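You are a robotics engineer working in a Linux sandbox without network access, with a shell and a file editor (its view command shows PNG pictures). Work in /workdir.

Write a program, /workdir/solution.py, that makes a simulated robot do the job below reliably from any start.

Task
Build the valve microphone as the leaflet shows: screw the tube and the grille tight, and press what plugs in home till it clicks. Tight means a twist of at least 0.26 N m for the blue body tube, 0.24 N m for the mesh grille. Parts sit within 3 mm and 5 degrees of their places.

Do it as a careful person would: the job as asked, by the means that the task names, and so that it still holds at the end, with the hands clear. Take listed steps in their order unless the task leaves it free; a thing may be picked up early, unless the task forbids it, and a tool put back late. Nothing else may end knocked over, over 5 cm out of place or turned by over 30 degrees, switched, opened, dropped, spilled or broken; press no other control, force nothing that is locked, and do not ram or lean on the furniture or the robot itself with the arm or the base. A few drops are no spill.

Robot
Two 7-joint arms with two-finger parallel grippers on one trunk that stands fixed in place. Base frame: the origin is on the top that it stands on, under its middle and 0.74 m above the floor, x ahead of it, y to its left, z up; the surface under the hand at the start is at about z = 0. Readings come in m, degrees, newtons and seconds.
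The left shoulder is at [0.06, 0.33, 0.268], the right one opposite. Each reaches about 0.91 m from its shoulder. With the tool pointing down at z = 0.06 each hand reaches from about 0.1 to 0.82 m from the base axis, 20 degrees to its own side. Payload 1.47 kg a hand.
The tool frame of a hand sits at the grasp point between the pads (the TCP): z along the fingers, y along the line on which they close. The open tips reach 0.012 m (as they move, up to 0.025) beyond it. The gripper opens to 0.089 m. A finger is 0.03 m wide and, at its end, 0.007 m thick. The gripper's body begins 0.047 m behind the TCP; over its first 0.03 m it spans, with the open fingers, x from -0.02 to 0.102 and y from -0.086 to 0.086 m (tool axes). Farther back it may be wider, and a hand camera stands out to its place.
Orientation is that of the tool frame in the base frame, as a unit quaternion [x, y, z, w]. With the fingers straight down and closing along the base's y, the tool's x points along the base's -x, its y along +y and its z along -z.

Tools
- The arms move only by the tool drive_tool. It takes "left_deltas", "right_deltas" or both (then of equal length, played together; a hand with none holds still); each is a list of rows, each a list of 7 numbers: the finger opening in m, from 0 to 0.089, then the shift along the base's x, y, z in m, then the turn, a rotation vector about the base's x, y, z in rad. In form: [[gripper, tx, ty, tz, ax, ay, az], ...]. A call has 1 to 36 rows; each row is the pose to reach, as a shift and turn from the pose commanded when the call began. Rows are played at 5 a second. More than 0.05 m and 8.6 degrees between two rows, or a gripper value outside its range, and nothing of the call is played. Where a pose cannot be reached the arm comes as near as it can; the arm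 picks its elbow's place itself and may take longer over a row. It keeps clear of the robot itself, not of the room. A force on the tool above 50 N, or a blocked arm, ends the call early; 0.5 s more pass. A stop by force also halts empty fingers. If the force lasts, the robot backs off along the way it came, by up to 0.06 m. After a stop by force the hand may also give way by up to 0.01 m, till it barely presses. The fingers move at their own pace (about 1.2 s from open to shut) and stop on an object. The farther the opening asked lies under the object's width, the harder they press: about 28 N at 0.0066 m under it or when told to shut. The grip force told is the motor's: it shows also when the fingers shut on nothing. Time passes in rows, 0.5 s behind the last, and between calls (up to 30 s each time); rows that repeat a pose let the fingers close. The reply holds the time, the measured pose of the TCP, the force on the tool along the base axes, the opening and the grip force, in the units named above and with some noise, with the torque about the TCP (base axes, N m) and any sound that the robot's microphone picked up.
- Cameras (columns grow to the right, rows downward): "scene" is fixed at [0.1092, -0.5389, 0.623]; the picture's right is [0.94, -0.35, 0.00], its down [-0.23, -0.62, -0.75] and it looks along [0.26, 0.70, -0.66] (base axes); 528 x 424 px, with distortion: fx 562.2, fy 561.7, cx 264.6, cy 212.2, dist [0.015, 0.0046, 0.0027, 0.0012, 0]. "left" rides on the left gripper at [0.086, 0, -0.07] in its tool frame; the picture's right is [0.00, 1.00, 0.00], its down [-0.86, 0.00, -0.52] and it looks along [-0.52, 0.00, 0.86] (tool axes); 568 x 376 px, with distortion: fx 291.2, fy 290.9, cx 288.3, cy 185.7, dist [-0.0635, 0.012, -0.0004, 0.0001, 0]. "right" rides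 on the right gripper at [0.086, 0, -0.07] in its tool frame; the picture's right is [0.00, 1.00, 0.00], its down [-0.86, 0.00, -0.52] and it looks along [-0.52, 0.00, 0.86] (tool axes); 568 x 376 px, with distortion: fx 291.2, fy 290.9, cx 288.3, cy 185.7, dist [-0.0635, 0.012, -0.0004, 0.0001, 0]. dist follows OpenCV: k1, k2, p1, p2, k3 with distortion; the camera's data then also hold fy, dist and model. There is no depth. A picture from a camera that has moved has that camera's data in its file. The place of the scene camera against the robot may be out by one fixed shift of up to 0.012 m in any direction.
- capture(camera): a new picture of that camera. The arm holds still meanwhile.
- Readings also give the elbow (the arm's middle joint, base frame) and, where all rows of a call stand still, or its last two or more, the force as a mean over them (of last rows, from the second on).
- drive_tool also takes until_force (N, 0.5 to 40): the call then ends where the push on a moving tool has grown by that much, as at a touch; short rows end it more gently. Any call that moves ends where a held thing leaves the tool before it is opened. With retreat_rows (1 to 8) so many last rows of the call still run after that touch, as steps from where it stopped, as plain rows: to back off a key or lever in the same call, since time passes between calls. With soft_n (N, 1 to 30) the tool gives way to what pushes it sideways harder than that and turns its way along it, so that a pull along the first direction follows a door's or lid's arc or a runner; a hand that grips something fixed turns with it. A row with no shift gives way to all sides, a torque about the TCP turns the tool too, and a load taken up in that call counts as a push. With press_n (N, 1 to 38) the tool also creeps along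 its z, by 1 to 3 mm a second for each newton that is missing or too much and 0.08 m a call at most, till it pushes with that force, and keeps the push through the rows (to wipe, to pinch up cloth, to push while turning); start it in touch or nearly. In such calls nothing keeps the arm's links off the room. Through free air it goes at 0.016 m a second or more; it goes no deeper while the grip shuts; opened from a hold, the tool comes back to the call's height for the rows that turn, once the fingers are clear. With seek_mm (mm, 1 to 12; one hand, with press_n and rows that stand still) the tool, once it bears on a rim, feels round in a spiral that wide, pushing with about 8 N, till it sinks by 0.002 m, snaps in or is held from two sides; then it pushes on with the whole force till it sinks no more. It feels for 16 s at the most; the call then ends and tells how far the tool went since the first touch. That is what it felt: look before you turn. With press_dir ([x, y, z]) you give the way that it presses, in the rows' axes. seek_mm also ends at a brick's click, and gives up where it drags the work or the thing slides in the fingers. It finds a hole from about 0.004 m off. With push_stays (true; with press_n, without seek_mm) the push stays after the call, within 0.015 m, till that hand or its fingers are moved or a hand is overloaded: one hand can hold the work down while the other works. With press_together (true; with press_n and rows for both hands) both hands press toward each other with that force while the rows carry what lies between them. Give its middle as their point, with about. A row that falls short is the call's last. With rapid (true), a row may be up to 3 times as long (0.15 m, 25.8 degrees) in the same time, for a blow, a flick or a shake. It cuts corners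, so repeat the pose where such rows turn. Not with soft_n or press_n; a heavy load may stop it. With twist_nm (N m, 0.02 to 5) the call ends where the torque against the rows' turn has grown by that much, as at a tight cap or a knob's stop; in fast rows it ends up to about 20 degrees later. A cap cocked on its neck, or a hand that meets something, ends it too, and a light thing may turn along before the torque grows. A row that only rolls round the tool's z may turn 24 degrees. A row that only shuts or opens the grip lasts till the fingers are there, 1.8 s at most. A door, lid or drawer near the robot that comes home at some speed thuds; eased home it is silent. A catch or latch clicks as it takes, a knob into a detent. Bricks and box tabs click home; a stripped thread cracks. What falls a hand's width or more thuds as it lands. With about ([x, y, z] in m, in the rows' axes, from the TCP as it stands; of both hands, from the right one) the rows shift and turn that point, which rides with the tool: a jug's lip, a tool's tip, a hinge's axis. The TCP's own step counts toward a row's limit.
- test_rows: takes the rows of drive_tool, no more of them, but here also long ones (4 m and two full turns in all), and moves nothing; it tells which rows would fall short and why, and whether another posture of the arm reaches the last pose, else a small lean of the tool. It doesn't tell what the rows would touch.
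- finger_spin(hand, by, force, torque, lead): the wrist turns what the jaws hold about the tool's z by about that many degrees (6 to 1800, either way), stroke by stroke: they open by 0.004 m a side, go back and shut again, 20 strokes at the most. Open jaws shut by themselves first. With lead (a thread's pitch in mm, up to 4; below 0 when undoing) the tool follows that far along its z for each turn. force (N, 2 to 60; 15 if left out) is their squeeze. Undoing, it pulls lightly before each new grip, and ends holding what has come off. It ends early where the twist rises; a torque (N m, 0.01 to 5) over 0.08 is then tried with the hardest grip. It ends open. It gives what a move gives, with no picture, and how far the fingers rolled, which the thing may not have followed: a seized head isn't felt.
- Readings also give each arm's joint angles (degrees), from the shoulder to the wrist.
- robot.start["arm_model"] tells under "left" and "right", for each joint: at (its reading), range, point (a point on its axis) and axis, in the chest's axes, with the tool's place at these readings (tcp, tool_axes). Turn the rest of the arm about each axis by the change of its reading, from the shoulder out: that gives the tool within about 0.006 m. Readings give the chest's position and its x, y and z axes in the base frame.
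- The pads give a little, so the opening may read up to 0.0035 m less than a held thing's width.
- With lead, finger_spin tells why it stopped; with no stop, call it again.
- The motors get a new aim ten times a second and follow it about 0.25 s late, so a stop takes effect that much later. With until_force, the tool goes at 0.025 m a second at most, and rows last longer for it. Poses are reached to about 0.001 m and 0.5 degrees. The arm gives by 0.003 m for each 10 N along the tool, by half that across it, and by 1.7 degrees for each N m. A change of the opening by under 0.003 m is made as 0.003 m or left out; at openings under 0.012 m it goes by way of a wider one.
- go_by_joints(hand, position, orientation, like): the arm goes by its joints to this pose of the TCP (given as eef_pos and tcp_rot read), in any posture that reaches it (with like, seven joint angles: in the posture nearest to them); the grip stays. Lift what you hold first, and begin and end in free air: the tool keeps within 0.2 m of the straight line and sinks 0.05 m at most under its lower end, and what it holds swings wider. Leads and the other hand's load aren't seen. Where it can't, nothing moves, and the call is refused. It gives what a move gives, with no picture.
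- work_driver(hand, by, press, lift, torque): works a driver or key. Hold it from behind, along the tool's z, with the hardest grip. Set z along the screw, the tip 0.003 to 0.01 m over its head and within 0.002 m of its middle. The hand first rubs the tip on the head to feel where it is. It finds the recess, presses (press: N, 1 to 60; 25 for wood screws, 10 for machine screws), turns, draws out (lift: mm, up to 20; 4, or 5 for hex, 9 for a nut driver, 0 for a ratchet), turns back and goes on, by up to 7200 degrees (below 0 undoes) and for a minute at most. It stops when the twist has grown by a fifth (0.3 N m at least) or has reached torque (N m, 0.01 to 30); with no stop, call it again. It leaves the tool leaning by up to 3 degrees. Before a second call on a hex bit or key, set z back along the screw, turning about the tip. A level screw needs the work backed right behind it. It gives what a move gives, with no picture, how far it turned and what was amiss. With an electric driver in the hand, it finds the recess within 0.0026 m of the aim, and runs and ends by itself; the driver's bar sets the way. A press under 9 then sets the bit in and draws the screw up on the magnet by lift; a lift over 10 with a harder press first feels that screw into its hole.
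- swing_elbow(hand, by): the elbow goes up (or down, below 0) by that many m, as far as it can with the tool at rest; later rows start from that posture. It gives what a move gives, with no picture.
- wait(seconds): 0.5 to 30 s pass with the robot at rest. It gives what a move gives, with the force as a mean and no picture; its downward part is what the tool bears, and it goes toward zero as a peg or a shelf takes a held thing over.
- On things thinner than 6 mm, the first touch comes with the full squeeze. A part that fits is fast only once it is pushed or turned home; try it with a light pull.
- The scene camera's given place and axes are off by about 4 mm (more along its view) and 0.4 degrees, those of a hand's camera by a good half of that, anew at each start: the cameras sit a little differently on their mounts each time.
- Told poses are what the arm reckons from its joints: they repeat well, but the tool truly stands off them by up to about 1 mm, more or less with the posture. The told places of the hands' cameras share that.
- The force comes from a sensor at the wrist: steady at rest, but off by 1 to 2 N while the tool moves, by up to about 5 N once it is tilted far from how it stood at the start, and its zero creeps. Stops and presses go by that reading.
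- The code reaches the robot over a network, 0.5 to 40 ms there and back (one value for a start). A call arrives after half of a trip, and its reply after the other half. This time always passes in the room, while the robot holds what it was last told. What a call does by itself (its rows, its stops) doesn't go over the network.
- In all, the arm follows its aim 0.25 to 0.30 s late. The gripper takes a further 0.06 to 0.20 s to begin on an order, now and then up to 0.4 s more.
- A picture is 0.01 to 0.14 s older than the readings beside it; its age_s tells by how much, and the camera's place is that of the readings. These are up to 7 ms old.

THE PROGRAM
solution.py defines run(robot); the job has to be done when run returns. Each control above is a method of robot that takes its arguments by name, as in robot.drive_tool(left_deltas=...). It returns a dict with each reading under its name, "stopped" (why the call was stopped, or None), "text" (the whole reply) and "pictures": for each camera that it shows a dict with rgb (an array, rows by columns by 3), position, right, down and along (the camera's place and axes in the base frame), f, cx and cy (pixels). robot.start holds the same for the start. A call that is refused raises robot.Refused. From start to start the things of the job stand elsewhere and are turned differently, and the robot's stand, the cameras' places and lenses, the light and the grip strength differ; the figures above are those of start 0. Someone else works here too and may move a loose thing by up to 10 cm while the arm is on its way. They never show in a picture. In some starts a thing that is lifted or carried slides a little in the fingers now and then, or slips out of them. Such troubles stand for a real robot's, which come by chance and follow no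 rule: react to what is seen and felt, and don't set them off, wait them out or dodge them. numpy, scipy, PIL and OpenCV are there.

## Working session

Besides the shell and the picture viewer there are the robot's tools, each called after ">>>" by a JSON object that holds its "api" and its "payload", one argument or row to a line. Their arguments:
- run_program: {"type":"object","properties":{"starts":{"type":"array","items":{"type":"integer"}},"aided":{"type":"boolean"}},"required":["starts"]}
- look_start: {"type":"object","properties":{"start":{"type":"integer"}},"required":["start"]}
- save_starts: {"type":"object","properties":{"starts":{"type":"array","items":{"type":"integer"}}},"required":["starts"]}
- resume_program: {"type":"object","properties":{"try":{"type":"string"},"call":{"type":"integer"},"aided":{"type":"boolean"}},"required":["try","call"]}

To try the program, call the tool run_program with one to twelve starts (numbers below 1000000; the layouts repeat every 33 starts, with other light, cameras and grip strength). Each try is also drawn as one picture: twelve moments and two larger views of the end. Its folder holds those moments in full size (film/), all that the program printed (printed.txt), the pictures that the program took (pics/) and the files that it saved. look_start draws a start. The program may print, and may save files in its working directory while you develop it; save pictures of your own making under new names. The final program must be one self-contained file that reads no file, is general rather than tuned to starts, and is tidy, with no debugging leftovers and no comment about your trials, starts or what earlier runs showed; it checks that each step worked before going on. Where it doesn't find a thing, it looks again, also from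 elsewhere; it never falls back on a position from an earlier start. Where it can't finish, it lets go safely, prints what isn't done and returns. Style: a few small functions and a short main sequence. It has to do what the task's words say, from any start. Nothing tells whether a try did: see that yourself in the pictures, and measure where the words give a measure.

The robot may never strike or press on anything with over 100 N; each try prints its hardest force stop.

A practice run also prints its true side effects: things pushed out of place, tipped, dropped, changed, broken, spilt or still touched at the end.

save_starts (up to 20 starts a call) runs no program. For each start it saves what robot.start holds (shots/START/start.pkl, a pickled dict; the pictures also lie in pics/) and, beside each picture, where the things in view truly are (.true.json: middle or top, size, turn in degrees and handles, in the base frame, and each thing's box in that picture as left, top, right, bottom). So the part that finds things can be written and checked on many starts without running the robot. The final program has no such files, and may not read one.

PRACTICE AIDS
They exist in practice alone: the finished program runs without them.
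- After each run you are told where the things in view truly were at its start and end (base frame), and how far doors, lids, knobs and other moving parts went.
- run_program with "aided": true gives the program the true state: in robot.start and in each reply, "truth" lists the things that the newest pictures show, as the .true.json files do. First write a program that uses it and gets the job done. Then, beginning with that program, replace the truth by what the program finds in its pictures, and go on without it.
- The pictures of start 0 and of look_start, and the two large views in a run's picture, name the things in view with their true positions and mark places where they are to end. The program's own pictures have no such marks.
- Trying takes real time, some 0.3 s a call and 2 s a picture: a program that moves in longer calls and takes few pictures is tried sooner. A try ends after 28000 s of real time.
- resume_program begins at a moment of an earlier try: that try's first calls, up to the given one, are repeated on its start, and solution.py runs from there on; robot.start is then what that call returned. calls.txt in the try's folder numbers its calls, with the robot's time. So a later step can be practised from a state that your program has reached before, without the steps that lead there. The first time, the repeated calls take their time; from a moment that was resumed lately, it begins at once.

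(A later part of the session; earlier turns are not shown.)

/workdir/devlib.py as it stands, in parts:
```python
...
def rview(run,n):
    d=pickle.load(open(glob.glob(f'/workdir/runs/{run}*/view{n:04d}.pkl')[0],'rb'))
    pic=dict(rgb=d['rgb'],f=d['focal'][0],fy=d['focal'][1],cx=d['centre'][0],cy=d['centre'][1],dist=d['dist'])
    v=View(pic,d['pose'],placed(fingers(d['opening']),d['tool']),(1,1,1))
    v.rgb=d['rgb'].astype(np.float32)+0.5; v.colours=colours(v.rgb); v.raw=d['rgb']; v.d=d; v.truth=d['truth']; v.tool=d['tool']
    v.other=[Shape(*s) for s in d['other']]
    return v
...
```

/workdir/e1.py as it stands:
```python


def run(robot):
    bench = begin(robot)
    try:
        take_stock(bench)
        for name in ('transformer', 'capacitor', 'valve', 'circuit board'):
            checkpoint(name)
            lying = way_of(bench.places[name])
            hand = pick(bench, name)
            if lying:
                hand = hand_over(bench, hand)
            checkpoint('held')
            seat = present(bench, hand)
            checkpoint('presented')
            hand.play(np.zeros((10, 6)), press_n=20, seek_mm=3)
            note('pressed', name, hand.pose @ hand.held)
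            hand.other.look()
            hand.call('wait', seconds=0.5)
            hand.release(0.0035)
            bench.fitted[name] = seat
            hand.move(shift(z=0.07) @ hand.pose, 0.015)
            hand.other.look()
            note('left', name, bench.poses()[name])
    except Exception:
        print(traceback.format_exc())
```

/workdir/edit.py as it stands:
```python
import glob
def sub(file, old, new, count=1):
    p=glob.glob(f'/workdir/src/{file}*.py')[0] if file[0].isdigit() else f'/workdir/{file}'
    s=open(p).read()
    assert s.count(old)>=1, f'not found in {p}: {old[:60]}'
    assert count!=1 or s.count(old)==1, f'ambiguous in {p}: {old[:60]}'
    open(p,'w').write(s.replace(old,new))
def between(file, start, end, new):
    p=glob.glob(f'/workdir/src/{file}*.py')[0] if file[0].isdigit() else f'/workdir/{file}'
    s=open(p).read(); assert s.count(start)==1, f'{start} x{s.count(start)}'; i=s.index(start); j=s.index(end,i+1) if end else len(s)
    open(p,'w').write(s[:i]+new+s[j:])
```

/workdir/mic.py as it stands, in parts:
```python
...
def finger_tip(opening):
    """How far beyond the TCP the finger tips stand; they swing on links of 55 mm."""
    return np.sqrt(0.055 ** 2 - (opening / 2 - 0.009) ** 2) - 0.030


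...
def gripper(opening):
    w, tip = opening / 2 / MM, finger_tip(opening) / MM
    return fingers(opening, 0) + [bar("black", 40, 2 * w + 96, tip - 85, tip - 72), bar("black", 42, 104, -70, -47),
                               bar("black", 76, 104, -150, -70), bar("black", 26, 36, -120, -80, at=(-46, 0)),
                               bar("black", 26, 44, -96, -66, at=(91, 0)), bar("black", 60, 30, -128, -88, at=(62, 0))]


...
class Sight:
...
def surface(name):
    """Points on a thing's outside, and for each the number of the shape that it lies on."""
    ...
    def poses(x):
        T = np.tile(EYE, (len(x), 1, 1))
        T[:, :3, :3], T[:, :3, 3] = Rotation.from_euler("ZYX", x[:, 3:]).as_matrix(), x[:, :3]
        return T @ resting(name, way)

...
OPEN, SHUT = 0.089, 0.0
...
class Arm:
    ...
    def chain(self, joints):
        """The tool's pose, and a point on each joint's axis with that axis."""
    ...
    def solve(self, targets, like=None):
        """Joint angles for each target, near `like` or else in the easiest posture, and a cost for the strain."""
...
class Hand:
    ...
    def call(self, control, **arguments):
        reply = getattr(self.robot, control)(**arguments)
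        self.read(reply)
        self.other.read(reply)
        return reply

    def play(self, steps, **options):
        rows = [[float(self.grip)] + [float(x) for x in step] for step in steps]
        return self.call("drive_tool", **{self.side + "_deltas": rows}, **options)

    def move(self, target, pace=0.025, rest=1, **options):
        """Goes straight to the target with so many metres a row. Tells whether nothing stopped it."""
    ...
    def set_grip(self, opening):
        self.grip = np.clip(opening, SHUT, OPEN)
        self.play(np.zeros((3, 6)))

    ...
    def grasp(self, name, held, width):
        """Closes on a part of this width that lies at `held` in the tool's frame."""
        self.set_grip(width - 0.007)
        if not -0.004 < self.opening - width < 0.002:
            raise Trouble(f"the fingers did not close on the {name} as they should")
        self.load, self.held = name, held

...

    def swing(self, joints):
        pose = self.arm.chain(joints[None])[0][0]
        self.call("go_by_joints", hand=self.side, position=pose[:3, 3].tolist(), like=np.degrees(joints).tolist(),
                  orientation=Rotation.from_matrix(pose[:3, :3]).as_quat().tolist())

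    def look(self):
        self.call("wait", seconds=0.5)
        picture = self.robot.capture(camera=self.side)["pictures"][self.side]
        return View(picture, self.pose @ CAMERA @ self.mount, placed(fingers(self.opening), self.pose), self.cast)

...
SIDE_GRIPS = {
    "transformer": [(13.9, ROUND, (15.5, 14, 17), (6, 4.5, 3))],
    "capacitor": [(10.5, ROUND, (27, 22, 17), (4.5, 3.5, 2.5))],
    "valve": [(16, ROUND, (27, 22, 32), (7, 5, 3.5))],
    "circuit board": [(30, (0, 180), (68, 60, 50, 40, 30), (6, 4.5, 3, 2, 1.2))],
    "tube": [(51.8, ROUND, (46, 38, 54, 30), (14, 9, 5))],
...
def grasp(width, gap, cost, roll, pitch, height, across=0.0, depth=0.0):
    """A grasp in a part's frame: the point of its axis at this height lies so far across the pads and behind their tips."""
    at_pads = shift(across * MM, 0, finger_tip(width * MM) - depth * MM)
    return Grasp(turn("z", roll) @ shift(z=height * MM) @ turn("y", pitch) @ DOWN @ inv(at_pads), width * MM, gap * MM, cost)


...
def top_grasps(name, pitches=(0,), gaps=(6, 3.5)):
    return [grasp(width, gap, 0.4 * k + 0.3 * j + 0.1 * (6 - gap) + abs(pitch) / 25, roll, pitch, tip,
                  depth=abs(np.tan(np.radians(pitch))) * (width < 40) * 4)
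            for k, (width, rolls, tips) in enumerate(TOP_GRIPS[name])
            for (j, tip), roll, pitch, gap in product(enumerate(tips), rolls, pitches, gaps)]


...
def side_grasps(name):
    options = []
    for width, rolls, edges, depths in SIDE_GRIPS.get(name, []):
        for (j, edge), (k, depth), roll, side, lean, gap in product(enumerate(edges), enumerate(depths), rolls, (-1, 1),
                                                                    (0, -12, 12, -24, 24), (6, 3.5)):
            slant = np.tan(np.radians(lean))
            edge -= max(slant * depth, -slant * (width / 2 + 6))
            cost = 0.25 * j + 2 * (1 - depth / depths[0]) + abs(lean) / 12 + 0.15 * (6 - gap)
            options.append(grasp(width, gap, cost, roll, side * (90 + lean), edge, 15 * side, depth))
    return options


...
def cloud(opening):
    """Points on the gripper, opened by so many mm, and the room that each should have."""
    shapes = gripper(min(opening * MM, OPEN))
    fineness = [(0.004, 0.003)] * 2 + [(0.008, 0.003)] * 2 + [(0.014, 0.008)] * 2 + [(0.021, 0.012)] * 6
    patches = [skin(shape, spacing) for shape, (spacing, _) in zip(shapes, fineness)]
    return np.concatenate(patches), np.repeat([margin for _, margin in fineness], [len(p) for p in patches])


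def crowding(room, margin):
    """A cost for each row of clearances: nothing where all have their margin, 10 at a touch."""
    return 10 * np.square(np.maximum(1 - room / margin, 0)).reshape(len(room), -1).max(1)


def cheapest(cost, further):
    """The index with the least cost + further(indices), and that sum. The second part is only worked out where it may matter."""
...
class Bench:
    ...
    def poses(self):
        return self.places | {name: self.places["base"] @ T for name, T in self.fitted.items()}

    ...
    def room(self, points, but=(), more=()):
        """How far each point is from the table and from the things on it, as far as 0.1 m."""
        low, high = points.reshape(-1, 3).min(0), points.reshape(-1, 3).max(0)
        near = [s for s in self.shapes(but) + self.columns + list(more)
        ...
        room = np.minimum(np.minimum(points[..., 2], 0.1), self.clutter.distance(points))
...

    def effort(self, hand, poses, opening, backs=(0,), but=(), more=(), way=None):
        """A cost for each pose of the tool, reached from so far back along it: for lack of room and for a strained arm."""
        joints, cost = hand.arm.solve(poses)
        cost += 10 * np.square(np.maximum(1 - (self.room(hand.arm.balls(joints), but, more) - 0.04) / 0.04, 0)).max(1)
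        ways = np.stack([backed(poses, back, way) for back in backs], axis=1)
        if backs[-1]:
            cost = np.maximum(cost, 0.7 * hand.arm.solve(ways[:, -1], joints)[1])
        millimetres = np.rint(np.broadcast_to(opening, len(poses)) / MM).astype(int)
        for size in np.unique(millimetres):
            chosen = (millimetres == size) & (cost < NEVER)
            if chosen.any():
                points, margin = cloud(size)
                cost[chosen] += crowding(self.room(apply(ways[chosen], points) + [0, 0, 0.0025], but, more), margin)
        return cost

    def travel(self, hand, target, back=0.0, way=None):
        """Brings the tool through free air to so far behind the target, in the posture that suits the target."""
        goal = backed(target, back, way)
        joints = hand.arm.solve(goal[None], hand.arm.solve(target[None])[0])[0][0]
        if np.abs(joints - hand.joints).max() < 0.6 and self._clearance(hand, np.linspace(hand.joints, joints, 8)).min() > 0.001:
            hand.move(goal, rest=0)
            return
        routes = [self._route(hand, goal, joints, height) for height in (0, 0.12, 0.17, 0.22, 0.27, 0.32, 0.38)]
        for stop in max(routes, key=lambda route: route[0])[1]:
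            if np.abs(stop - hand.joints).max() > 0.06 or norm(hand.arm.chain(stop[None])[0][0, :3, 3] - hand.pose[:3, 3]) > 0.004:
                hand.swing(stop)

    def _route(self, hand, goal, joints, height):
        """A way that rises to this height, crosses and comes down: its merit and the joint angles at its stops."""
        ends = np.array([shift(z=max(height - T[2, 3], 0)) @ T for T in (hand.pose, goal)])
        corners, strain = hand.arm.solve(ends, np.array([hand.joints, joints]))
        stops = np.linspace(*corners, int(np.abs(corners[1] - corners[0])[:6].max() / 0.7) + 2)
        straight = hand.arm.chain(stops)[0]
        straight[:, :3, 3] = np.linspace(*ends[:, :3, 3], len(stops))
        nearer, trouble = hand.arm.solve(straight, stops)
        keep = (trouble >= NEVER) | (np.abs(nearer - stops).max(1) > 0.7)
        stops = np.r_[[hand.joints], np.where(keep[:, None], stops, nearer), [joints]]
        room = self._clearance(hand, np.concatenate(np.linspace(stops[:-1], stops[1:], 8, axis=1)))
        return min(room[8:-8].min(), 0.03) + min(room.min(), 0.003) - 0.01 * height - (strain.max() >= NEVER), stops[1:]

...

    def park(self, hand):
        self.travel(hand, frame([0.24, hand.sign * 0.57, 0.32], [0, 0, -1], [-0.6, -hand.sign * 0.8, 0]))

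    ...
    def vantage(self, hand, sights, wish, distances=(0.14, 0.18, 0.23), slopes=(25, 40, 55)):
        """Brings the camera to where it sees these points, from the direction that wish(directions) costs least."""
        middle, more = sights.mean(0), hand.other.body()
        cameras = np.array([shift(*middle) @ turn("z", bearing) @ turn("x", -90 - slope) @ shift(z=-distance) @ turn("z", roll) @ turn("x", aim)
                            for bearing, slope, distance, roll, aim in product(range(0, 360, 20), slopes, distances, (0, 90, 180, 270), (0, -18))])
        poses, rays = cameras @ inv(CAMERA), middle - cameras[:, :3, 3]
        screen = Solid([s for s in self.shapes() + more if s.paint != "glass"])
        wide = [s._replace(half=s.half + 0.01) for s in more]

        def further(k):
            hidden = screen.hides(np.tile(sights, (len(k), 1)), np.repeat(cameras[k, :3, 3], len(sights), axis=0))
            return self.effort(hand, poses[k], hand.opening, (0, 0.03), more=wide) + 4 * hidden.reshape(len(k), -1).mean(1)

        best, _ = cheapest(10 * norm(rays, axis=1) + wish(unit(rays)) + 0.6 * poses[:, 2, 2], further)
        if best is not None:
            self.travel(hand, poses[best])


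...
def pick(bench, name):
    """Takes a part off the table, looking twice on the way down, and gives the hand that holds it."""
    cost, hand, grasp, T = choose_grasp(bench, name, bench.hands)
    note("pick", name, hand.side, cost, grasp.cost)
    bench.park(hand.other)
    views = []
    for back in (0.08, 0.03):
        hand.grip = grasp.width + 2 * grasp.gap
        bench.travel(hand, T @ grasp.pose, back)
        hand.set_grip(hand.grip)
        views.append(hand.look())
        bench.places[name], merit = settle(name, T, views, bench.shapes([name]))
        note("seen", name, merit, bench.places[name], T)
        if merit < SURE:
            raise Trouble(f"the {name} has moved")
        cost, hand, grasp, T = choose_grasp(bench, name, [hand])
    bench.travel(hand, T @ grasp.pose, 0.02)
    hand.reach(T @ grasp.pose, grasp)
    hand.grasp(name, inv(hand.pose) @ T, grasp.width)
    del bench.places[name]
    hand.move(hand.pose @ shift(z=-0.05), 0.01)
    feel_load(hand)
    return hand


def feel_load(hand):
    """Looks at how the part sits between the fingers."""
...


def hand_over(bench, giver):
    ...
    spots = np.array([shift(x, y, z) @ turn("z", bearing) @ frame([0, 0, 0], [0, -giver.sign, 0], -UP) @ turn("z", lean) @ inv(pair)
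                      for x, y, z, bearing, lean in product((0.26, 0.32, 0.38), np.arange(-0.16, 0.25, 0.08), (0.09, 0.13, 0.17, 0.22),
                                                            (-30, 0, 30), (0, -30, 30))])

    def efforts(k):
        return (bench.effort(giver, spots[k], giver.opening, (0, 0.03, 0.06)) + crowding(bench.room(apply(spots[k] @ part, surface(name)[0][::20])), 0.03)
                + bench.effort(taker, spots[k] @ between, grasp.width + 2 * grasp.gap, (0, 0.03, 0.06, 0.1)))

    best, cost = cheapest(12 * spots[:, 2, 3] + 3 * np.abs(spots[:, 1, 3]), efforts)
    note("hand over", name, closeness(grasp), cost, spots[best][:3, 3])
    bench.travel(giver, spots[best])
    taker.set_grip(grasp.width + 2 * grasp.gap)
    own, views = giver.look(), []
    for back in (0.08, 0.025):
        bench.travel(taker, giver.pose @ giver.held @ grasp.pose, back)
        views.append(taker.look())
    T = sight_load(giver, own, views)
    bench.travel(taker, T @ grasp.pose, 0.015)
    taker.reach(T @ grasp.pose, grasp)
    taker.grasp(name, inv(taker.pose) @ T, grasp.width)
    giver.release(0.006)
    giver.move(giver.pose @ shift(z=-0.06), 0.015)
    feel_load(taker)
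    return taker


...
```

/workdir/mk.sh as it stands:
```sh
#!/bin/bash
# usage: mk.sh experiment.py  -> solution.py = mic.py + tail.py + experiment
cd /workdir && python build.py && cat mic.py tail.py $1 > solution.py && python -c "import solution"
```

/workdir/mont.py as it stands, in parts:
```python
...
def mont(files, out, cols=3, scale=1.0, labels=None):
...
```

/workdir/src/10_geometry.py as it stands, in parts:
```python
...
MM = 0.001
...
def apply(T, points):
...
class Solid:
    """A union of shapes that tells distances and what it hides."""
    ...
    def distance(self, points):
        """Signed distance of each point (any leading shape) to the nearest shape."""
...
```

```bash
cd /workdir && export OMP_NUM_THREADS=1 OPENBLAS_NUM_THREADS=1 && tail -32 runs/011_start0/log.txt | cut -c1-260 | grep -v "wait\|capture"; cat > t24.py <<'EOF'
from devlib import *
for name in ('transformer','capacitor','valve','circuit board','capsule','tube','grille'):
    w,rolls,edges,depths=SIDE_GRIPS[name][0]
    out=[]
    for side in (-1,1):
      for lean in (0,-12,12,-24,24):
        slant=np.tan(np.radians(lean)); depth=depths[0]; edge=edges[0]-max(slant*depth,-slant*(w/2+6))
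        g=grasp(w,6,0,0,side*(90+lean),edge,15*side,depth)
        part=inv(g.pose); solid=Solid(gripper(w*MM))
        r={}
        for t in top_grasps(name):
            if t.gap>0.005:
                pts,m=cloud(round((t.width+2*t.gap)/MM)); h=round(float(apply(t.pose,np.array([[0,0,finger_tip(t.width)]]))[0,2]*1000),1)
                r[h]=max(r.get(h,-9),solid.distance(apply(part@t.pose,pts)).min()*1000)
        out.append(f'{lean}:'+'/'.join('%.1f'%x for x in r.values()))
    print(name,list(r),*out[:5],'|',out[6])
EOF
python t24.py
```

```text
in hand transformer 0.68 c=[303.9 337.1  62.8] tilt=88.5 c=[305.2 336.9  63.2] tilt=87.3 TRUE [305. 337.  63.] tilt=90 yaw=75.0
hand over transformer 9.49 1.36 [0.25 0.04 0.07]
  #49 t=99.2 go_by_joints hand=left -> p=[293.9 339.5 169.9] F=[ 0.5  0.4 -0.5] M=[-0.04  0.08  0.02] w=13.6 g=28.0 q=[  1. -25.   1. 149.  -4.  77. -11.] 
  #50 t=100.6 go_by_joints hand=left -> p=[271.8 189.9 170.4] F=[ 0.3  0.8 -0.7] M=[-0.12  0.06  0.02] w=13.6 g=27.8 q=[ 17. -26.  -2. 152.  22.  73. -46.] 
  #51 t=102.0 go_by_joints hand=left -> p=[249.7  40.1 169.4] F=[ 0.5  0.7 -0.8] M=[-0.11  0.06  0.  ] w=13.6 g=27.8 q=[ 34. -16.  -2. 151.  51.  62. -80.] 
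  #52 t=103.1 go_by_joints hand=left -> p=[250.4  40.9  73.2] F=[ 0.4  0.8 -0.6] M=[-0.11  0.03  0.01] w=13.6 g=27.6 q=[ 36.   0.  -1. 152.  63.  51. -98.] 
  #53 t=105.0 drive_tool right_deltas=3x[25.9  0.   0.   0.   0.   0.   0. ] -> p=[ 240.2 -570.1  320. ] F=[ 0.04 -0.02 -0.14] M=[0.01 0.04 0.  ] w=25.5 g=0.1 
  #56 t=107.5 go_by_joints hand=right -> p=[ 253.8 -438.5  308. ] F=[ 0.2 -0.5  0.3] M=[0.1  0.03 0.03] w=25.5 g=0.1 q=[-61. -54.  10. 144.  21.  93. 143.] 
  #57 t=108.9 go_by_joints hand=right -> p=[ 266.7 -306.9  294.7] F=[-0.1 -0.9  0.2] M=[0.12 0.01 0.04] w=25.5 g=0.2 q=[-31. -58.   4. 151.  28.  94. 134.] 
  #58 t=110.2 go_by_joints hand=right -> p=[ 280.7 -175.   282.5] F=[ 0.  -1.   0.3] M=[0.12 0.01 0.04] w=25.5 g=0.0 q=[  1. -45.   3. 150.  37.  84. 126.] 
  #59 t=111.6 go_by_joints hand=right -> p=[293.4 -43.2 269.7] F=[ 0.2 -0.8  0.2] M=[0.07 0.04 0.02] w=25.5 g=0.1 q=[ 34. -19.  -8. 136.  42.  76. 111.] 
  #60 t=112.7 go_by_joints hand=right -> p=[293.9 -43.9 147.1] F=[ 0.1 -1.  -0.2] M=[0.09 0.05 0.  ] w=25.5 g=0.1 q=[ 35.  -6.  -7. 144.  50.  62.  94.] 
  #63 t=114.9 drive_tool right_deltas=3x[ 25.9  -23.02  30.37 -40.13   0.02   0.22   0.  ] -> p=[270.5 -13.4 107.7] F=[-0.1 -0.9  0.3] M=[ 0.06  0.01 -0.02] w=25.5 g=0.0 
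sight load [0.68 0.76 0.25 0.7  0.43] [-0.76  0.24  0.93] [-0.15 -0.32 -0.37] [1.65 0.46 1.13]
  #66 t=116.9 drive_tool right_deltas=1x[25.9  -2.92  5.86 -7.13  0.49  0.31  0.06] -> p=[267.9  -7.9 100.5] F=[ 0.1 -1.2 -0.1] M=[ 0.12  0.04 -0.01] w=25.5 g=0.2 
  #67 t=119.3 drive_tool right_deltas=9x[ 25.9   -6.67   8.7  -10.46  -0.12  -0.09  -0.16] until_force=5 -> p=[261.9   0.7  90.9] F=[ 1.1 -4.2  1.9] M=[ 0.34  0.   -0.21] w=25.5 g=0.1 
  #68 t=121.0 drive_tool right_deltas=3x[6.9 0.  0.  0.  0.  0.  0. ] -> p=[261.7   0.5  90.4] F=[ 0.64 -4.38  2.45] M=[ 0.28  0.08 -0.18] w=13.6 g=28.4 
  #69 t=122.6 drive_tool left_deltas=3x[25.6  0.   0.   0.   0.   0.   0. ] -> p=[249.8  41.6  72.7] F=[-0.39  3.45 -1.64] M=[-0.32  0.02  0.17] w=25.5 g=0.1 
  #70 t=124.3 drive_tool left_deltas=6x[25.6  24.87 33.58 43.06  0.    0.    0.  ] -> p=[274.9  74.3 116.2] F=[ 0.4  0.1 -0.1] M=[-0.02  0.03 -0.04] w=25.5 g=0.1 
in hand transformer 0.53 c=[248.1  18.2  68.7] tilt=45.4 c=[247.8  17.2  68.6] tilt=44.2 TRUE [248.  18.  69.] tilt=45 yaw=64.0
== CHECKPOINT 72 held cpu=28
seat transformer [0. 0. 0.]
  #73 t=126.4 go_by_joints hand=right -> p=[261.4   0.6 120. ] F=[ 0.1 -0.8  0.2] M=[0.05 0.02 0.  ] w=13.6 g=28.0 q=[ 39.  -2.  -1. 146.  60.  54.  93.] 
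  #74 REFUSED go_by_joints {'hand': 'right'}: it found no way there; nothing moved
transformer [17.0, 18.5, 20.0, 21.5] 0:0.1/1.6/3.1/4.6 -12:0.1/1.6/3.1/4.5 12:4.4/5.9/7.4/8.8 -24:0.1/1.5/2.9/4.2 24:8.5/9.4/10.3/11.4 | -12:0.1/1.6/3.1/4.5
capacitor [30.5, 32.0, 34.0] 0:1.9/3.4/5.4 -12:1.6/3.0/5.0 12:5.5/6.9/8.9 -24:1.1/2.4/4.3 24:8.7/10.1/11.4 | -12:1.6/3.0/5.0
valve [30.0, 33.0, 36.0] 0:1.7/4.7/7.7 -12:1.9/4.9/7.8 12:6.4/9.4/12.3 -24:2.0/4.8/7.5 24:9.5/11.6/13.6 | -12:1.9/4.9/7.8
circuit board [73.0, 76.0, 77.5] 0:5.8/8.4/8.5 -12:6.4/8.8/10.1 12:9.3/11.8/10.5 -24:6.7/8.9/11.1 24:10.2/12.2/10.6 | -12:6.4/7.1/10.1
capsule [17.0, 20.0, 22.0] 0:9.6/12.2/14.1 -12:9.3/11.8/13.6 12:12.2/15.0/16.9 -24:8.6/11.0/12.6 24:14.5/16.8/18.4 | -12:9.3/11.8/13.6
tube [52.0, 58.0, 64.0] 0:16.3/18.9/22.7 -12:10.7/16.6/22.3 12:23.0/27.4/31.9 -24:13.6/19.0/24.5 24:25.9/29.0/32.7 | -12:10.7/16.6/22.3
grille [22.0, 28.0, 34.0] 0:15.1/17.1/20.7 -12:9.0/14.9/20.7 12:22.4/26.7/31.4 -24:12.3/17.6/23.1 24:26.1/28.8/32.3 | -12:9.0/14.9/20.7
```

```bash
cd /workdir && export OMP_NUM_THREADS=1 OPENBLAS_NUM_THREADS=1 && ls runs/011_start0/; cat > t24.py <<'EOF'
from devlib import *
v=rview('011',55); part=v.d['held']; print(part*[1,1,1,1000])
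solid=Solid(gripper(v.d['opening']))
for t in top_grasps('transformer'):
    if t.gap>0.005 and abs((part@t.pose)[1,1])>0.9:
        pts,m=cloud(26); P=apply(part@t.pose,pts); d=solid.distance(P); k=(d/m).argmin()
        print('%.2f'%t.cost,(part@t.pose)[:3,0],'%.1f'%(d[k]*1000),m[k],pts[k]*1000,P[k]*1000)
mont([rview('011',n).raw[...,::-1] for n in (55,62,65,72)],'v/a.png',2,1.3)
EOF
python t24.py
```

```text
calls.txt
film
film.png
log.txt
pics
printed.txt
solution.py
state32.pkl
state72.pkl
view0006.pkl
view0012.pkl
view0015.pkl
view0023.pkl
view0029.pkl
view0032.pkl
view0038.pkl
view0042.pkl
view0048.pkl
view0055.pkl
view0062.pkl
view0065.pkl
view0072.pkl
[[   0.39   -0.01    0.92    4.51]
 [  -0.     -1.     -0.01   -0.27]
 [   0.92    0.     -0.39   23.1 ]
 [   0.      0.      0.   1000.  ]]
0.00 [-0.39  0.   -0.92] -1.2 0.003 [12.6  14.97 24.85] [ 15.33 -15.31   4.86]
0.00 [-0.37  0.26 -0.89] -2.9 0.003 [12.6  18.72 24.85] [ 13.62 -15.15   0.79]
0.00 [0.38 0.26 0.89] -2.7 0.003 [-12.6   18.72  24.85] [13.78 14.5   0.79]
0.00 [ 0.39 -0.    0.92] -1.2 0.003 [-12.6  -14.97  24.85] [ 15.33 -15.31   4.86]
0.00 [ 0.37 -0.26  0.89] -2.9 0.003 [-12.6  -18.72  24.85] [ 13.62 -15.15   0.79]
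0.00 [-0.38 -0.26 -0.89] -2.7 0.003 [ 12.6  -18.72  24.85] [13.78 14.5   0.79]
0.30 [-0.39  0.   -0.92] -4.7 0.012 [104. -11. -81.] [  79.12   10.32 -120.94]
0.30 [-0.37  0.26 -0.89] -8.9 0.012 [ 91.  22. -81.] [  83.1     1.6  -111.35]
0.30 [0.38 0.26 0.89] -1.3 0.003 [-12.6   18.72  24.85] [15.17 14.5   0.21]
0.30 [ 0.39 -0.    0.92] -1.1 0.012 [-46.  -9. -80.] [100.52  -9.8  -67.07]
0.30 [ 0.37 -0.26  0.89] -1.5 0.003 [-12.6  -18.72  24.85] [ 15.   -15.16   0.21]
0.30 [-0.38 -0.26 -0.89] -8.9 0.012 [ 91. -22. -81.] [  83.07   -3.01 -111.35]
0.60 [-0.39  0.   -0.92] -4.7 0.012 [104. -11. -81.] [  80.5    10.31 -121.52]
0.60 [-0.37  0.26 -0.89] -7.5 0.012 [ 91.  22. -81.] [  84.48    1.59 -111.93]
0.60 [0.38 0.26 0.89] -2.4 0.012 [-46.   9. -80.] [101.64  -4.02 -68.35]
0.60 [ 0.39 -0.    0.92] -1.7 0.012 [-46.  -9. -80.] [101.9   -9.81 -67.65]
0.60 [ 0.37 -0.26  0.89] -2.3 0.012 [-46.  -9. -80.] [101.67   2.4  -68.35]
0.60 [-0.38 -0.26 -0.89] -7.5 0.012 [ 91. -22. -81.] [  84.45   -3.02 -111.93]
0.90 [-0.39  0.   -0.92] -4.7 0.012 [104. -11. -81.] [  81.89   10.3  -122.1 ]
0.90 [-0.37  0.26 -0.89] -6.1 0.012 [ 91.  22. -81.] [  85.86    1.58 -112.51]
0.90 [0.38 0.26 0.89] -1.0 0.012 [-46.   9. -80.] [103.02  -4.03 -68.93]
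0.90 [ 0.39 -0.    0.92] -0.7 0.012 [-46.  -9. -80.] [103.29  -9.82 -68.23]
0.90 [ 0.37 -0.26  0.89] -0.9 0.012 [-46.  -9. -80.] [103.06   2.4  -68.93]
0.90 [-0.38 -0.26 -0.89] -6.2 0.012 [ 91. -22. -81.] [  85.84   -3.02 -112.51]
```

View /workdir/v/a.png

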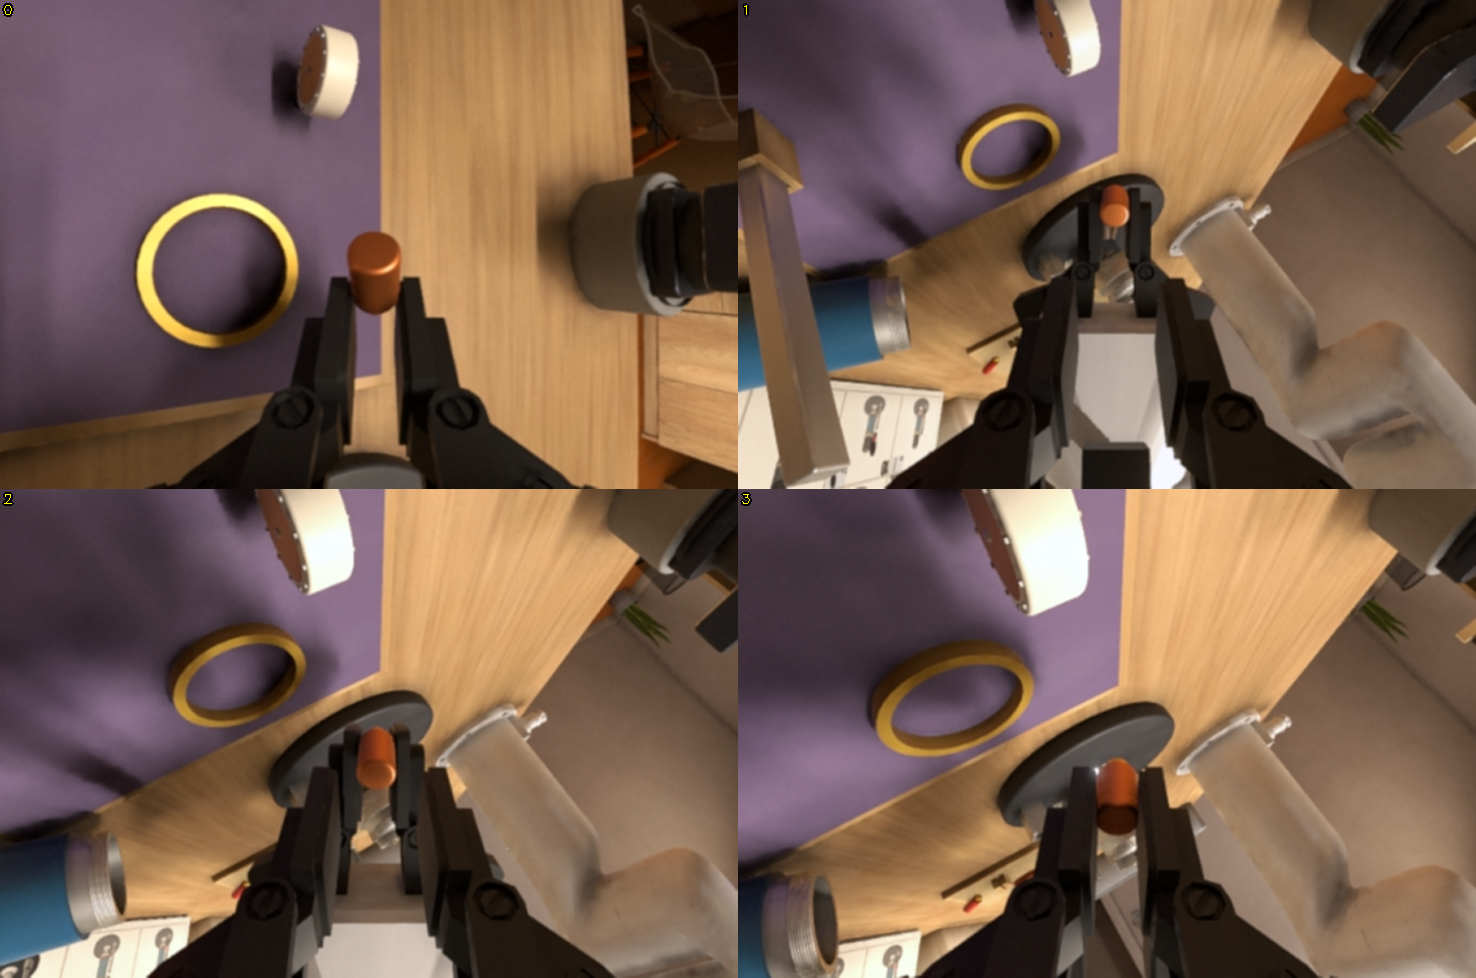

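```bash
cd /workdir && export OMP_NUM_THREADS=1 OPENBLAS_NUM_THREADS=1 && python - <<'EOF'
from edit import *
sub('55','''            slant = np.tan(np.radians(lean))
            edge -= max(slant * depth, -slant * (width / 2 + 6))
            cost = 0.25 * j + 2 * (1 - depth / depths[0]) + abs(lean) / 12 + 0.15 * (6 - gap)
            options.append(grasp(width, gap, cost, roll, side * (90 + lean), edge, 15 * side, depth))''','''            slant = np.tan(np.radians(lean))
            edge -= max(slant * depth, -slant * (width / 2 + 6))
            cost = 0.25 * j + 2 * (1 - depth / depths[0]) + abs(lean) / 12 + 0.15 * (6 - gap)
            if (side, lean) != (1, -24):  # there the camera would be in the other hand's way
                options.append(grasp(width, gap, cost, roll, side * (90 + lean), edge, 15 * side, depth))''')
between('50','    def swing(','    def look','''    def swing(self, joints):
        pose = self.arm.chain(joints[None])[0][0]
        try:
            self.call("go_by_joints", hand=self.side, position=pose[:3, 3].tolist(), like=np.degrees(joints).tolist(),
                      orientation=Rotation.from_matrix(pose[:3, :3]).as_quat().tolist())
        except self.robot.Refused:
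            self.move(pose)

''')
sub('60','''        joints = hand.arm.solve(goal[None], hand.arm.solve(target[None])[0])[0][0]
''','''        (fresh, strain), (near, further) = hand.arm.solve(target[None]), hand.arm.solve(target[None], hand.joints)
        joints = hand.arm.solve(goal[None], near if further < strain + 0.5 else fresh)[0][0]
''')
sub('60',"int(np.abs(corners[1] - corners[0])[:6].max() / 0.7) + 2)","int(np.abs((corners[1] - corners[0]) / ([0.7] * 6 + [1.6])).max()) + 2)")
sub('60','''but=(), more=(), way=None):
        """A cost''','''but=(), more=(), way=None, spare=0.0):
        """A cost''')
sub('60',"[0, 0, 0.0025], but, more), margin)","[0, 0, 0.0025], but, more), margin + spare)")
sub('60','''self.effort(hand, poses[k], hand.opening, (0, 0.03), more=wide)''','''self.effort(hand, poses[k], hand.opening, (0, 0.03), more=more, spare=0.02)''')
sub('60','''        wide = [s._replace(half=s.half + 0.01) for s in more]
''','')
sub('60','''    def park(self, hand):
''','''    def park(self, hand):
''')
between('70','    def efforts(k):','    best, cost = cheapest(12','''    def efforts(k):
        return (bench.effort(giver, spots[k], giver.opening, (0, 0.03, 0.06), spare=0.025)
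                + bench.effort(taker, spots[k] @ between, grasp.width + 2 * grasp.gap, (0, 0.03, 0.06, 0.1), spare=0.025)
                + crowding(bench.room(apply(spots[k] @ part, surface(name)[0][::20])), 0.04))

''')
sub('70','''    feel_load(taker)
    return taker''','''    feel_load(taker)
    bench.park(giver)
    return taker''')
sub('70','''        hand.grip = grasp.width + 2 * grasp.gap
        bench.travel(hand, T @ grasp.pose, back)
        hand.set_grip(hand.grip)
''','''        bench.travel(hand, T @ grasp.pose, back)
        hand.set_grip(grasp.width + 2 * grasp.gap)
''')
sub('50','''        self.grip = np.clip(opening, SHUT, OPEN)
        self.play(np.zeros((3, 6)))''','''        if abs(opening - self.grip) > 0.0005:
            self.grip = np.clip(opening, SHUT, OPEN)
            self.play(np.zeros((3, 6)))''')
EOF
./mk.sh e1.py; cat > lg.sh <<'EOF'
#!/bin/bash
# notes and unusual calls of a run
grep -v "^  #.*\(go_by_joints hand=[a-z]* ->.*\] *$\| wait .*g=[0-9.]* *$\|capture\)" /workdir/runs/$1*/log.txt | grep -v "^  #[0-9]* t=[0-9.]* drive_tool [a-z_]*=[0-9]*x\[[^]]*\] -> .*g=[0-9.]* *$" | grep -v "^  #.*until_force=5 -> .*g=[0-9.]* *$" | cut -c1-${2:-400}
EOF
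chmod +x lg.sh
```

```text
(no output)
```

>>> {"api": "run_program", "payload": {
  "starts": [0],
  "aided": true
}}

```text
start 0: the program ran to its end; ended at 308 s after 201 calls; force stops 0; side effects: computer is still touched; picture: runs/012_start0/film.png
truly, at the start (base frame, m): microphone base middle [0.232, 0.176, 0.042], turned 75.0 degrees; rubber ring middle [0.344, 0.457, 0.013], turned 27.0 degrees; brass ring middle [0.282, 0.014, 0.013], turned 2.0 degrees; copper transformer middle [0.288, 0.342, 0.016], turned 74.0 degrees; red capacitor middle [0.413, 0.397, 0.014], turned 138.0 degrees; glass valve middle [0.265, 0.497, 0.037], turned -94.0 degrees; circuit board middle [0.344, 0.532, 0.011], turned -149.0 degrees; blue body tube middle [0.427, 0.061, 0.033], turned -21.0 degrees; gold capsule middle [0.25, -0.06, 0.03], turned -90.0 degrees; mesh grille middle [0.297, -0.133, 0.036], turned 119.0 degrees; metal post middle [0.37, -0.047, 0.072], turned -90.0 degrees; pop screen middle [0.37, -0.13, 0.062], turned -90.0 degrees; purple parts board middle [0.31, -0.055, 0.017], turned -90.0 degrees; microphone leaflet middle [0.606, 0.234, 0.133], turned -87.0 degrees; beige parts board middle [0.321, 0.433, 0.011], turned -94.0 degrees; teal t-shirt middle [0.614, 0.683, 0.048], its own corners (two of the hem, then the upper outer ends) [[0.52, 0.674, 0.008], [0.624, 0.702, 0.006], [0.533, 0.554, 0.016], [0.545, 0.742, 0.005]], the middle of its top edge [0.724, 0.65, 0.009], 12% lying open
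truly, at the end (base frame, m): microphone base middle [0.232, 0.176, 0.042], turned 75.0 degrees; rubber ring middle [0.344, 0.457, 0.013], turned 27.0 degrees; brass ring middle [0.282, 0.014, 0.013], turned 2.0 degrees; copper transformer middle [0.219, 0.172, 0.092], turned -174.0 degrees; red capacitor middle [0.225, 0.187, 0.1], turned -105.0 degrees; glass valve middle [0.265, 0.497, 0.037], turned -94.0 degrees; circuit board middle [0.344, 0.532, 0.011], turned -149.0 degrees; blue body tube middle [0.427, 0.061, 0.033], turned -21.0 degrees; gold capsule middle [0.25, -0.06, 0.03], turned -90.0 degrees; mesh grille middle [0.297, -0.133, 0.036], turned 119.0 degrees; metal post middle [0.37, -0.047, 0.072], turned -90.0 degrees; pop screen middle [0.37, -0.13, 0.062], turned -90.0 degrees; beige parts board middle [0.321, 0.433, 0.011], turned -94.0 degrees; yellow sock middle [0.353, 0.841, 0.021], its own corners (two of the hem, then the upper outer ends) [[0.285, 0.816, 0.005], [0.371, 0.805, 0.026], [0.366, 0.854, 0.006], [0.38, 0.899, 0.009]], the middle of its top edge [0.324, 0.872, 0.03], 32% lying open; teal t-shirt middle [0.614, 0.683, 0.048], its own corners (two of the hem, then the upper outer ends) [[0.52, 0.674, 0.008], [0.624, 0.702, 0.006], [0.533, 0.554, 0.016], [0.545, 0.742, 0.005]], the middle of its top edge [0.724, 0.65, 0.009], 12% lying open; microphone leaflet middle [0.606, 0.234, 0.133], turned -87.0 degrees
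Traceback (most recent call last):
  File "solution.py", line 1340, in run
    hand = pick(bench, name)
  File "solution.py", line 1091, in pick
    raise Trouble(f"the {name} has moved")
<run_path>.Trouble: the valve has moved
```

```bash
cd /workdir && ./lg.sh 012 600 | grep -v ^found
```

```text
== CHECKPOINT 34 transformer cpu=28
pick transformer right 1.29 0.50
seen transformer 0.72 c=[288.5 341.9  16.6] tilt=92.5 c=[287.9 342.4  16.6] tilt=92.4 TRUE [288. 342.  16.] tilt=90 yaw=74.0
seen transformer 0.68 c=[288.1 342.   16.8] tilt=94.2 c=[288.5 341.9  16.6] tilt=92.5 TRUE [288. 342.  16.] tilt=90 yaw=74.0
in hand transformer 0.53 c=[292.1 340.6  66.7] tilt=93.5 c=[290.5 340.2  64.3] tilt=94.3 TRUE [292. 341.  67.] tilt=90 yaw=75.0
hand over transformer -0.70 1.40 [0.23 0.05 0.07]
sight load [0.54 0.72 0.43 0.62 0.33] [-0.45  0.13  0.16] [-0.    0.12  0.1 ] [-0.9  -0.4   0.13]
in hand transformer 0.40 c=[239.8  67.5  72. ] tilt=51.8 c=[240.5  67.4  72.5] tilt=52.0 TRUE [241.  67.  72.] tilt=49 yaw=-106.0
== CHECKPOINT 81 held cpu=31
seat transformer [1.13 1.13 1.14]
relate transformer [0.59 0.54 0.72 0.59] [-0.74  0.06  0.55] [-0.06  0.87  0.  ] [-0.59 -0.88 -0.8 ] [ 0.02 -0.2  -0.22] [-1.28 -1.78 -0.6 ] c=[217.9 171.7 105.4] tilt=1.1 TRUE [219. 172. 106.] tilt=3 yaw=-174.0
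relate transformer [0.59 0.56 0.66 0.6 ] [-0.23  0.07  0.37] [-0.01  0.66  0.  ] [ 0.16 -0.1  -0.05] [-0.   -0.01  0.05] [-1.18 -1.83 -0.69] c=[218.  171.3 102.2] tilt=0.8 TRUE [219. 171. 103.] tilt=3 yaw=-174.0
== CHECKPOINT 104 presented cpu=34
  #105 t=171.1 drive_tool left_deltas=10x[6.9 0.  0.  0.  0.  0.  0. ] press_n=20 seek_mm=3 -> p=[220.5 171.9 120.7] F=[-0.76  2.29  8.71] M=[ 0.04 -0.02 -0.01] w=13.6 g=27.3 the left tool went since the first touch: [0.0002, 0.0008, -0.0062] | heard: snap | stopped in row 10 (left hand): it sank and bears again, or is held from two sides; the commanded pose is now the measured one
pressed transformer c=[218.6 171.6  90.3] tilt=0.3 TRUE [219. 172.  92.] tilt=0 yaw=-174.0
left transformer c=[218.1 171.3  90.7] tilt=0.2 TRUE [219. 172.  92.] tilt=0 yaw=-174.0
== CHECKPOINT 112 capacitor cpu=34
pick capacitor left 0.43 0.00
seen capacitor 0.79 c=[413.2 396.3  14.8] tilt=91.7 c=[412.9 397.2  14.3] tilt=90.0 TRUE [413. 397.  14.] tilt=90 yaw=138.0
seen capacitor 0.79 c=[413.1 396.1  14.9] tilt=92.3 c=[413.2 396.3  14.8] tilt=91.7 TRUE [413. 397.  14.] tilt=90 yaw=138.0
in hand capacitor 0.44 c=[414.3 397.4  65. ] tilt=92.6 c=[414.3 397.7  65. ] tilt=92.3 TRUE [415. 398.  64.] tilt=90 yaw=138.0
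hand over capacitor -1.00 1.72 [0.34 0.2  0.08]
sight load [0.43 0.6  0.44 0.69 0.37] [-0.59 -0.2   0.22] [-0.   -0.65  0.29] [ 0.49 -0.29 -0.01]
in hand capacitor 0.61 c=[322.7 185.9  69.5] tilt=49.4 c=[322.6 185.8  69.4] tilt=51.8 TRUE [322. 186.  69.] tilt=50 yaw=27.0
== CHECKPOINT 157 held cpu=38
seat capacitor [0. 0. 0.]
  #159 REFUSED go_by_joints {'hand': 'right'}: it found no way there; nothing moved
  #161 REFUSED go_by_joints {'hand': 'right'}: it found no way there; nothing moved
  #162 t=245.6 drive_tool right_deltas=9x[   3.5  -163.93  -42.7   -33.2     5.03   28.    -46.37] -> p=[304.8 190.9 229.9] F=[ 0.1 -0.5  0.9] M=[0.06 0.11 0.1 ] w=10.9 g=18.7 right hand out of reach, approached as far as the arm can: row 6 (row 6: the arm would meet the other arm; short by 0.008 m and 3.0 degrees)
  #163 REFUSED go_by_joints {'hand': 'right'}: it found no way there; nothing moved
  #164 t=246.4 drive_tool right_deltas=11x[  3.5  -80.45  -1.7   -9.9   -8.22  38.45 -51.45] -> p=[305.2 191.7 229.9] F=[ 0.2 -0.5  0.8] M=[0.08 0.1  0.11] w=10.9 g=18.7 right hand out of reach, approached as far as the arm can: row 1 (row 1: the arm would meet the other arm; short by 0.008 m and 6.0 degrees)
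  #165 REFUSED go_by_joints {'hand': 'right'}: it found no way there; nothing moved
  #166 t=247.1 drive_tool right_deltas=11x[  3.5  -80.85  -2.5  -61.4   -8.1   38.68 -51.44] -> p=[305.2 191.6 229.9] F=[ 0.1 -0.6  0.9] M=[0.08 0.1  0.11] w=10.9 g=19.5 right hand out of reach, approached as far as the arm can: row 1 (row 1: the arm would meet the other arm; short by 0.01 m and 6.0 degrees)
relate capacitor [0.68 0.7  0.59 0.64] [0.35 0.01 0.97] [ 0.06 -1.79 -0.  ] [ 1.5   0.43 -0.49] [ 0.14  0.21 -0.54] [2.23 0.19 0.71] c=[323.3 203.7 202.2] tilt=38.3 TRUE [323. 204. 202.] tilt=38 yaw=-59.0
relate capacitor [0.57 0.6  0.65 0.56] [-0.25 -0.    0.39] [ 0.06  0.06 -0.  ] [-0.59 -1.    0.07] [ 0.12  0.05 -0.06] [2.02 0.24 0.37] c=[224.9 186.7 108. ] tilt=0.4 TRUE [225. 187. 109.] tilt=1 yaw=-114.0
== CHECKPOINT 183 presented cpu=39
  #184 t=285.7 drive_tool right_deltas=10x[3.5 0.  0.  0.  0.  0.  0. ] press_n=20 seek_mm=3 -> p=[224.6 188.9 132.5] F=[-0.43  0.06  7.69] M=[-0.21 -0.05  0.  ] w=10.9 g=18.7 the right tool went since the first touch: [-0.0007, 0.0011, -0.0026]
pressed capacitor c=[224.4 188.2  96.9] tilt=0.7 TRUE [225. 188. 100.] tilt=2 yaw=-104.0
left capacitor c=[224.6 186.3  97.4] tilt=0.3 TRUE [225. 187. 100.] tilt=0 yaw=-105.0
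== CHECKPOINT 191 valve cpu=39
pick valve left 0.45 0.00
  #194 t=298.0 go_by_joints hand=right -> p=[ 240.8 -569.3  320. ] F=[-0.1  0.4  0.2] M=[-0.05 -0.01  0.  ] w=17.7 g=0.1 q=[  45.  -80.  -42.  126.  -49.  119. -120.] the right upper arm leant on something, up to 28 N
  #195 t=298.8 go_by_joints hand=right -> p=[ 240.7 -569.7  319.4] F=[0.1 0.5 0. ] M=[-0.06  0.01  0.01] w=17.7 g=0.0 q=[  45.  -80.  -42.  126.  -49.  119. -120.] the right upper arm leant on something, up to 18 N
  #196 t=301.0 go_by_joints hand=left -> p=[314.2 361.1 178.3] F=[ 0.3  0.5 -0.1] M=[-0.08  0.    0.  ] w=22.8 g=0.0 q=[-18.  -5.  -5. 135.  17.  91.  -3.] the right upper arm leant on something, up to 18 N
  #197 t=303.1 go_by_joints hand=left -> p=[290.  430.5 161.1] F=[0.1 0.2 0.5] M=[-0.01 -0.02 -0.01] w=22.8 g=0.2 q=[-32. -22.   1. 148.   9.  73.  66.] the right upper arm leant on something, up to 17 N
  #198 t=305.2 go_by_joints hand=left -> p=[265.2 498.9 144. ] F=[ 0.  -0.1  0.4] M=[ 0.   -0.01  0.  ] w=22.8 g=0.2 q=[-40. -36.   0. 163.   0.  53. 136.] the right upper arm leant on something, up to 16 N
  #199 t=306.6 drive_tool left_deltas=3x[28.  0.  0.  0.  0.  0.  0.] -> p=[265.2 498.9 143.9] F=[-0.02 -0.07  0.54] M=[ 0.01 -0.03 -0.01] w=27.9 g=0.1 the right upper arm leant on something, up to 15 N
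  #200 t=307.6 wait seconds=0.5 -> p=[ 239.7 -570.2  319.7] F=[ 0.11  0.51 -0.01] M=[-0.07  0.01  0.01] w=17.7 g=0.1 the right upper arm leant on something, up to 14 N
seen valve 0.39 c=[264.  497.1  36.2] tilt=6.7 c=[265.3 499.2  35.6] tilt=0.2 TRUE [265. 497.  37.] tilt=0 yaw=-94.0
```

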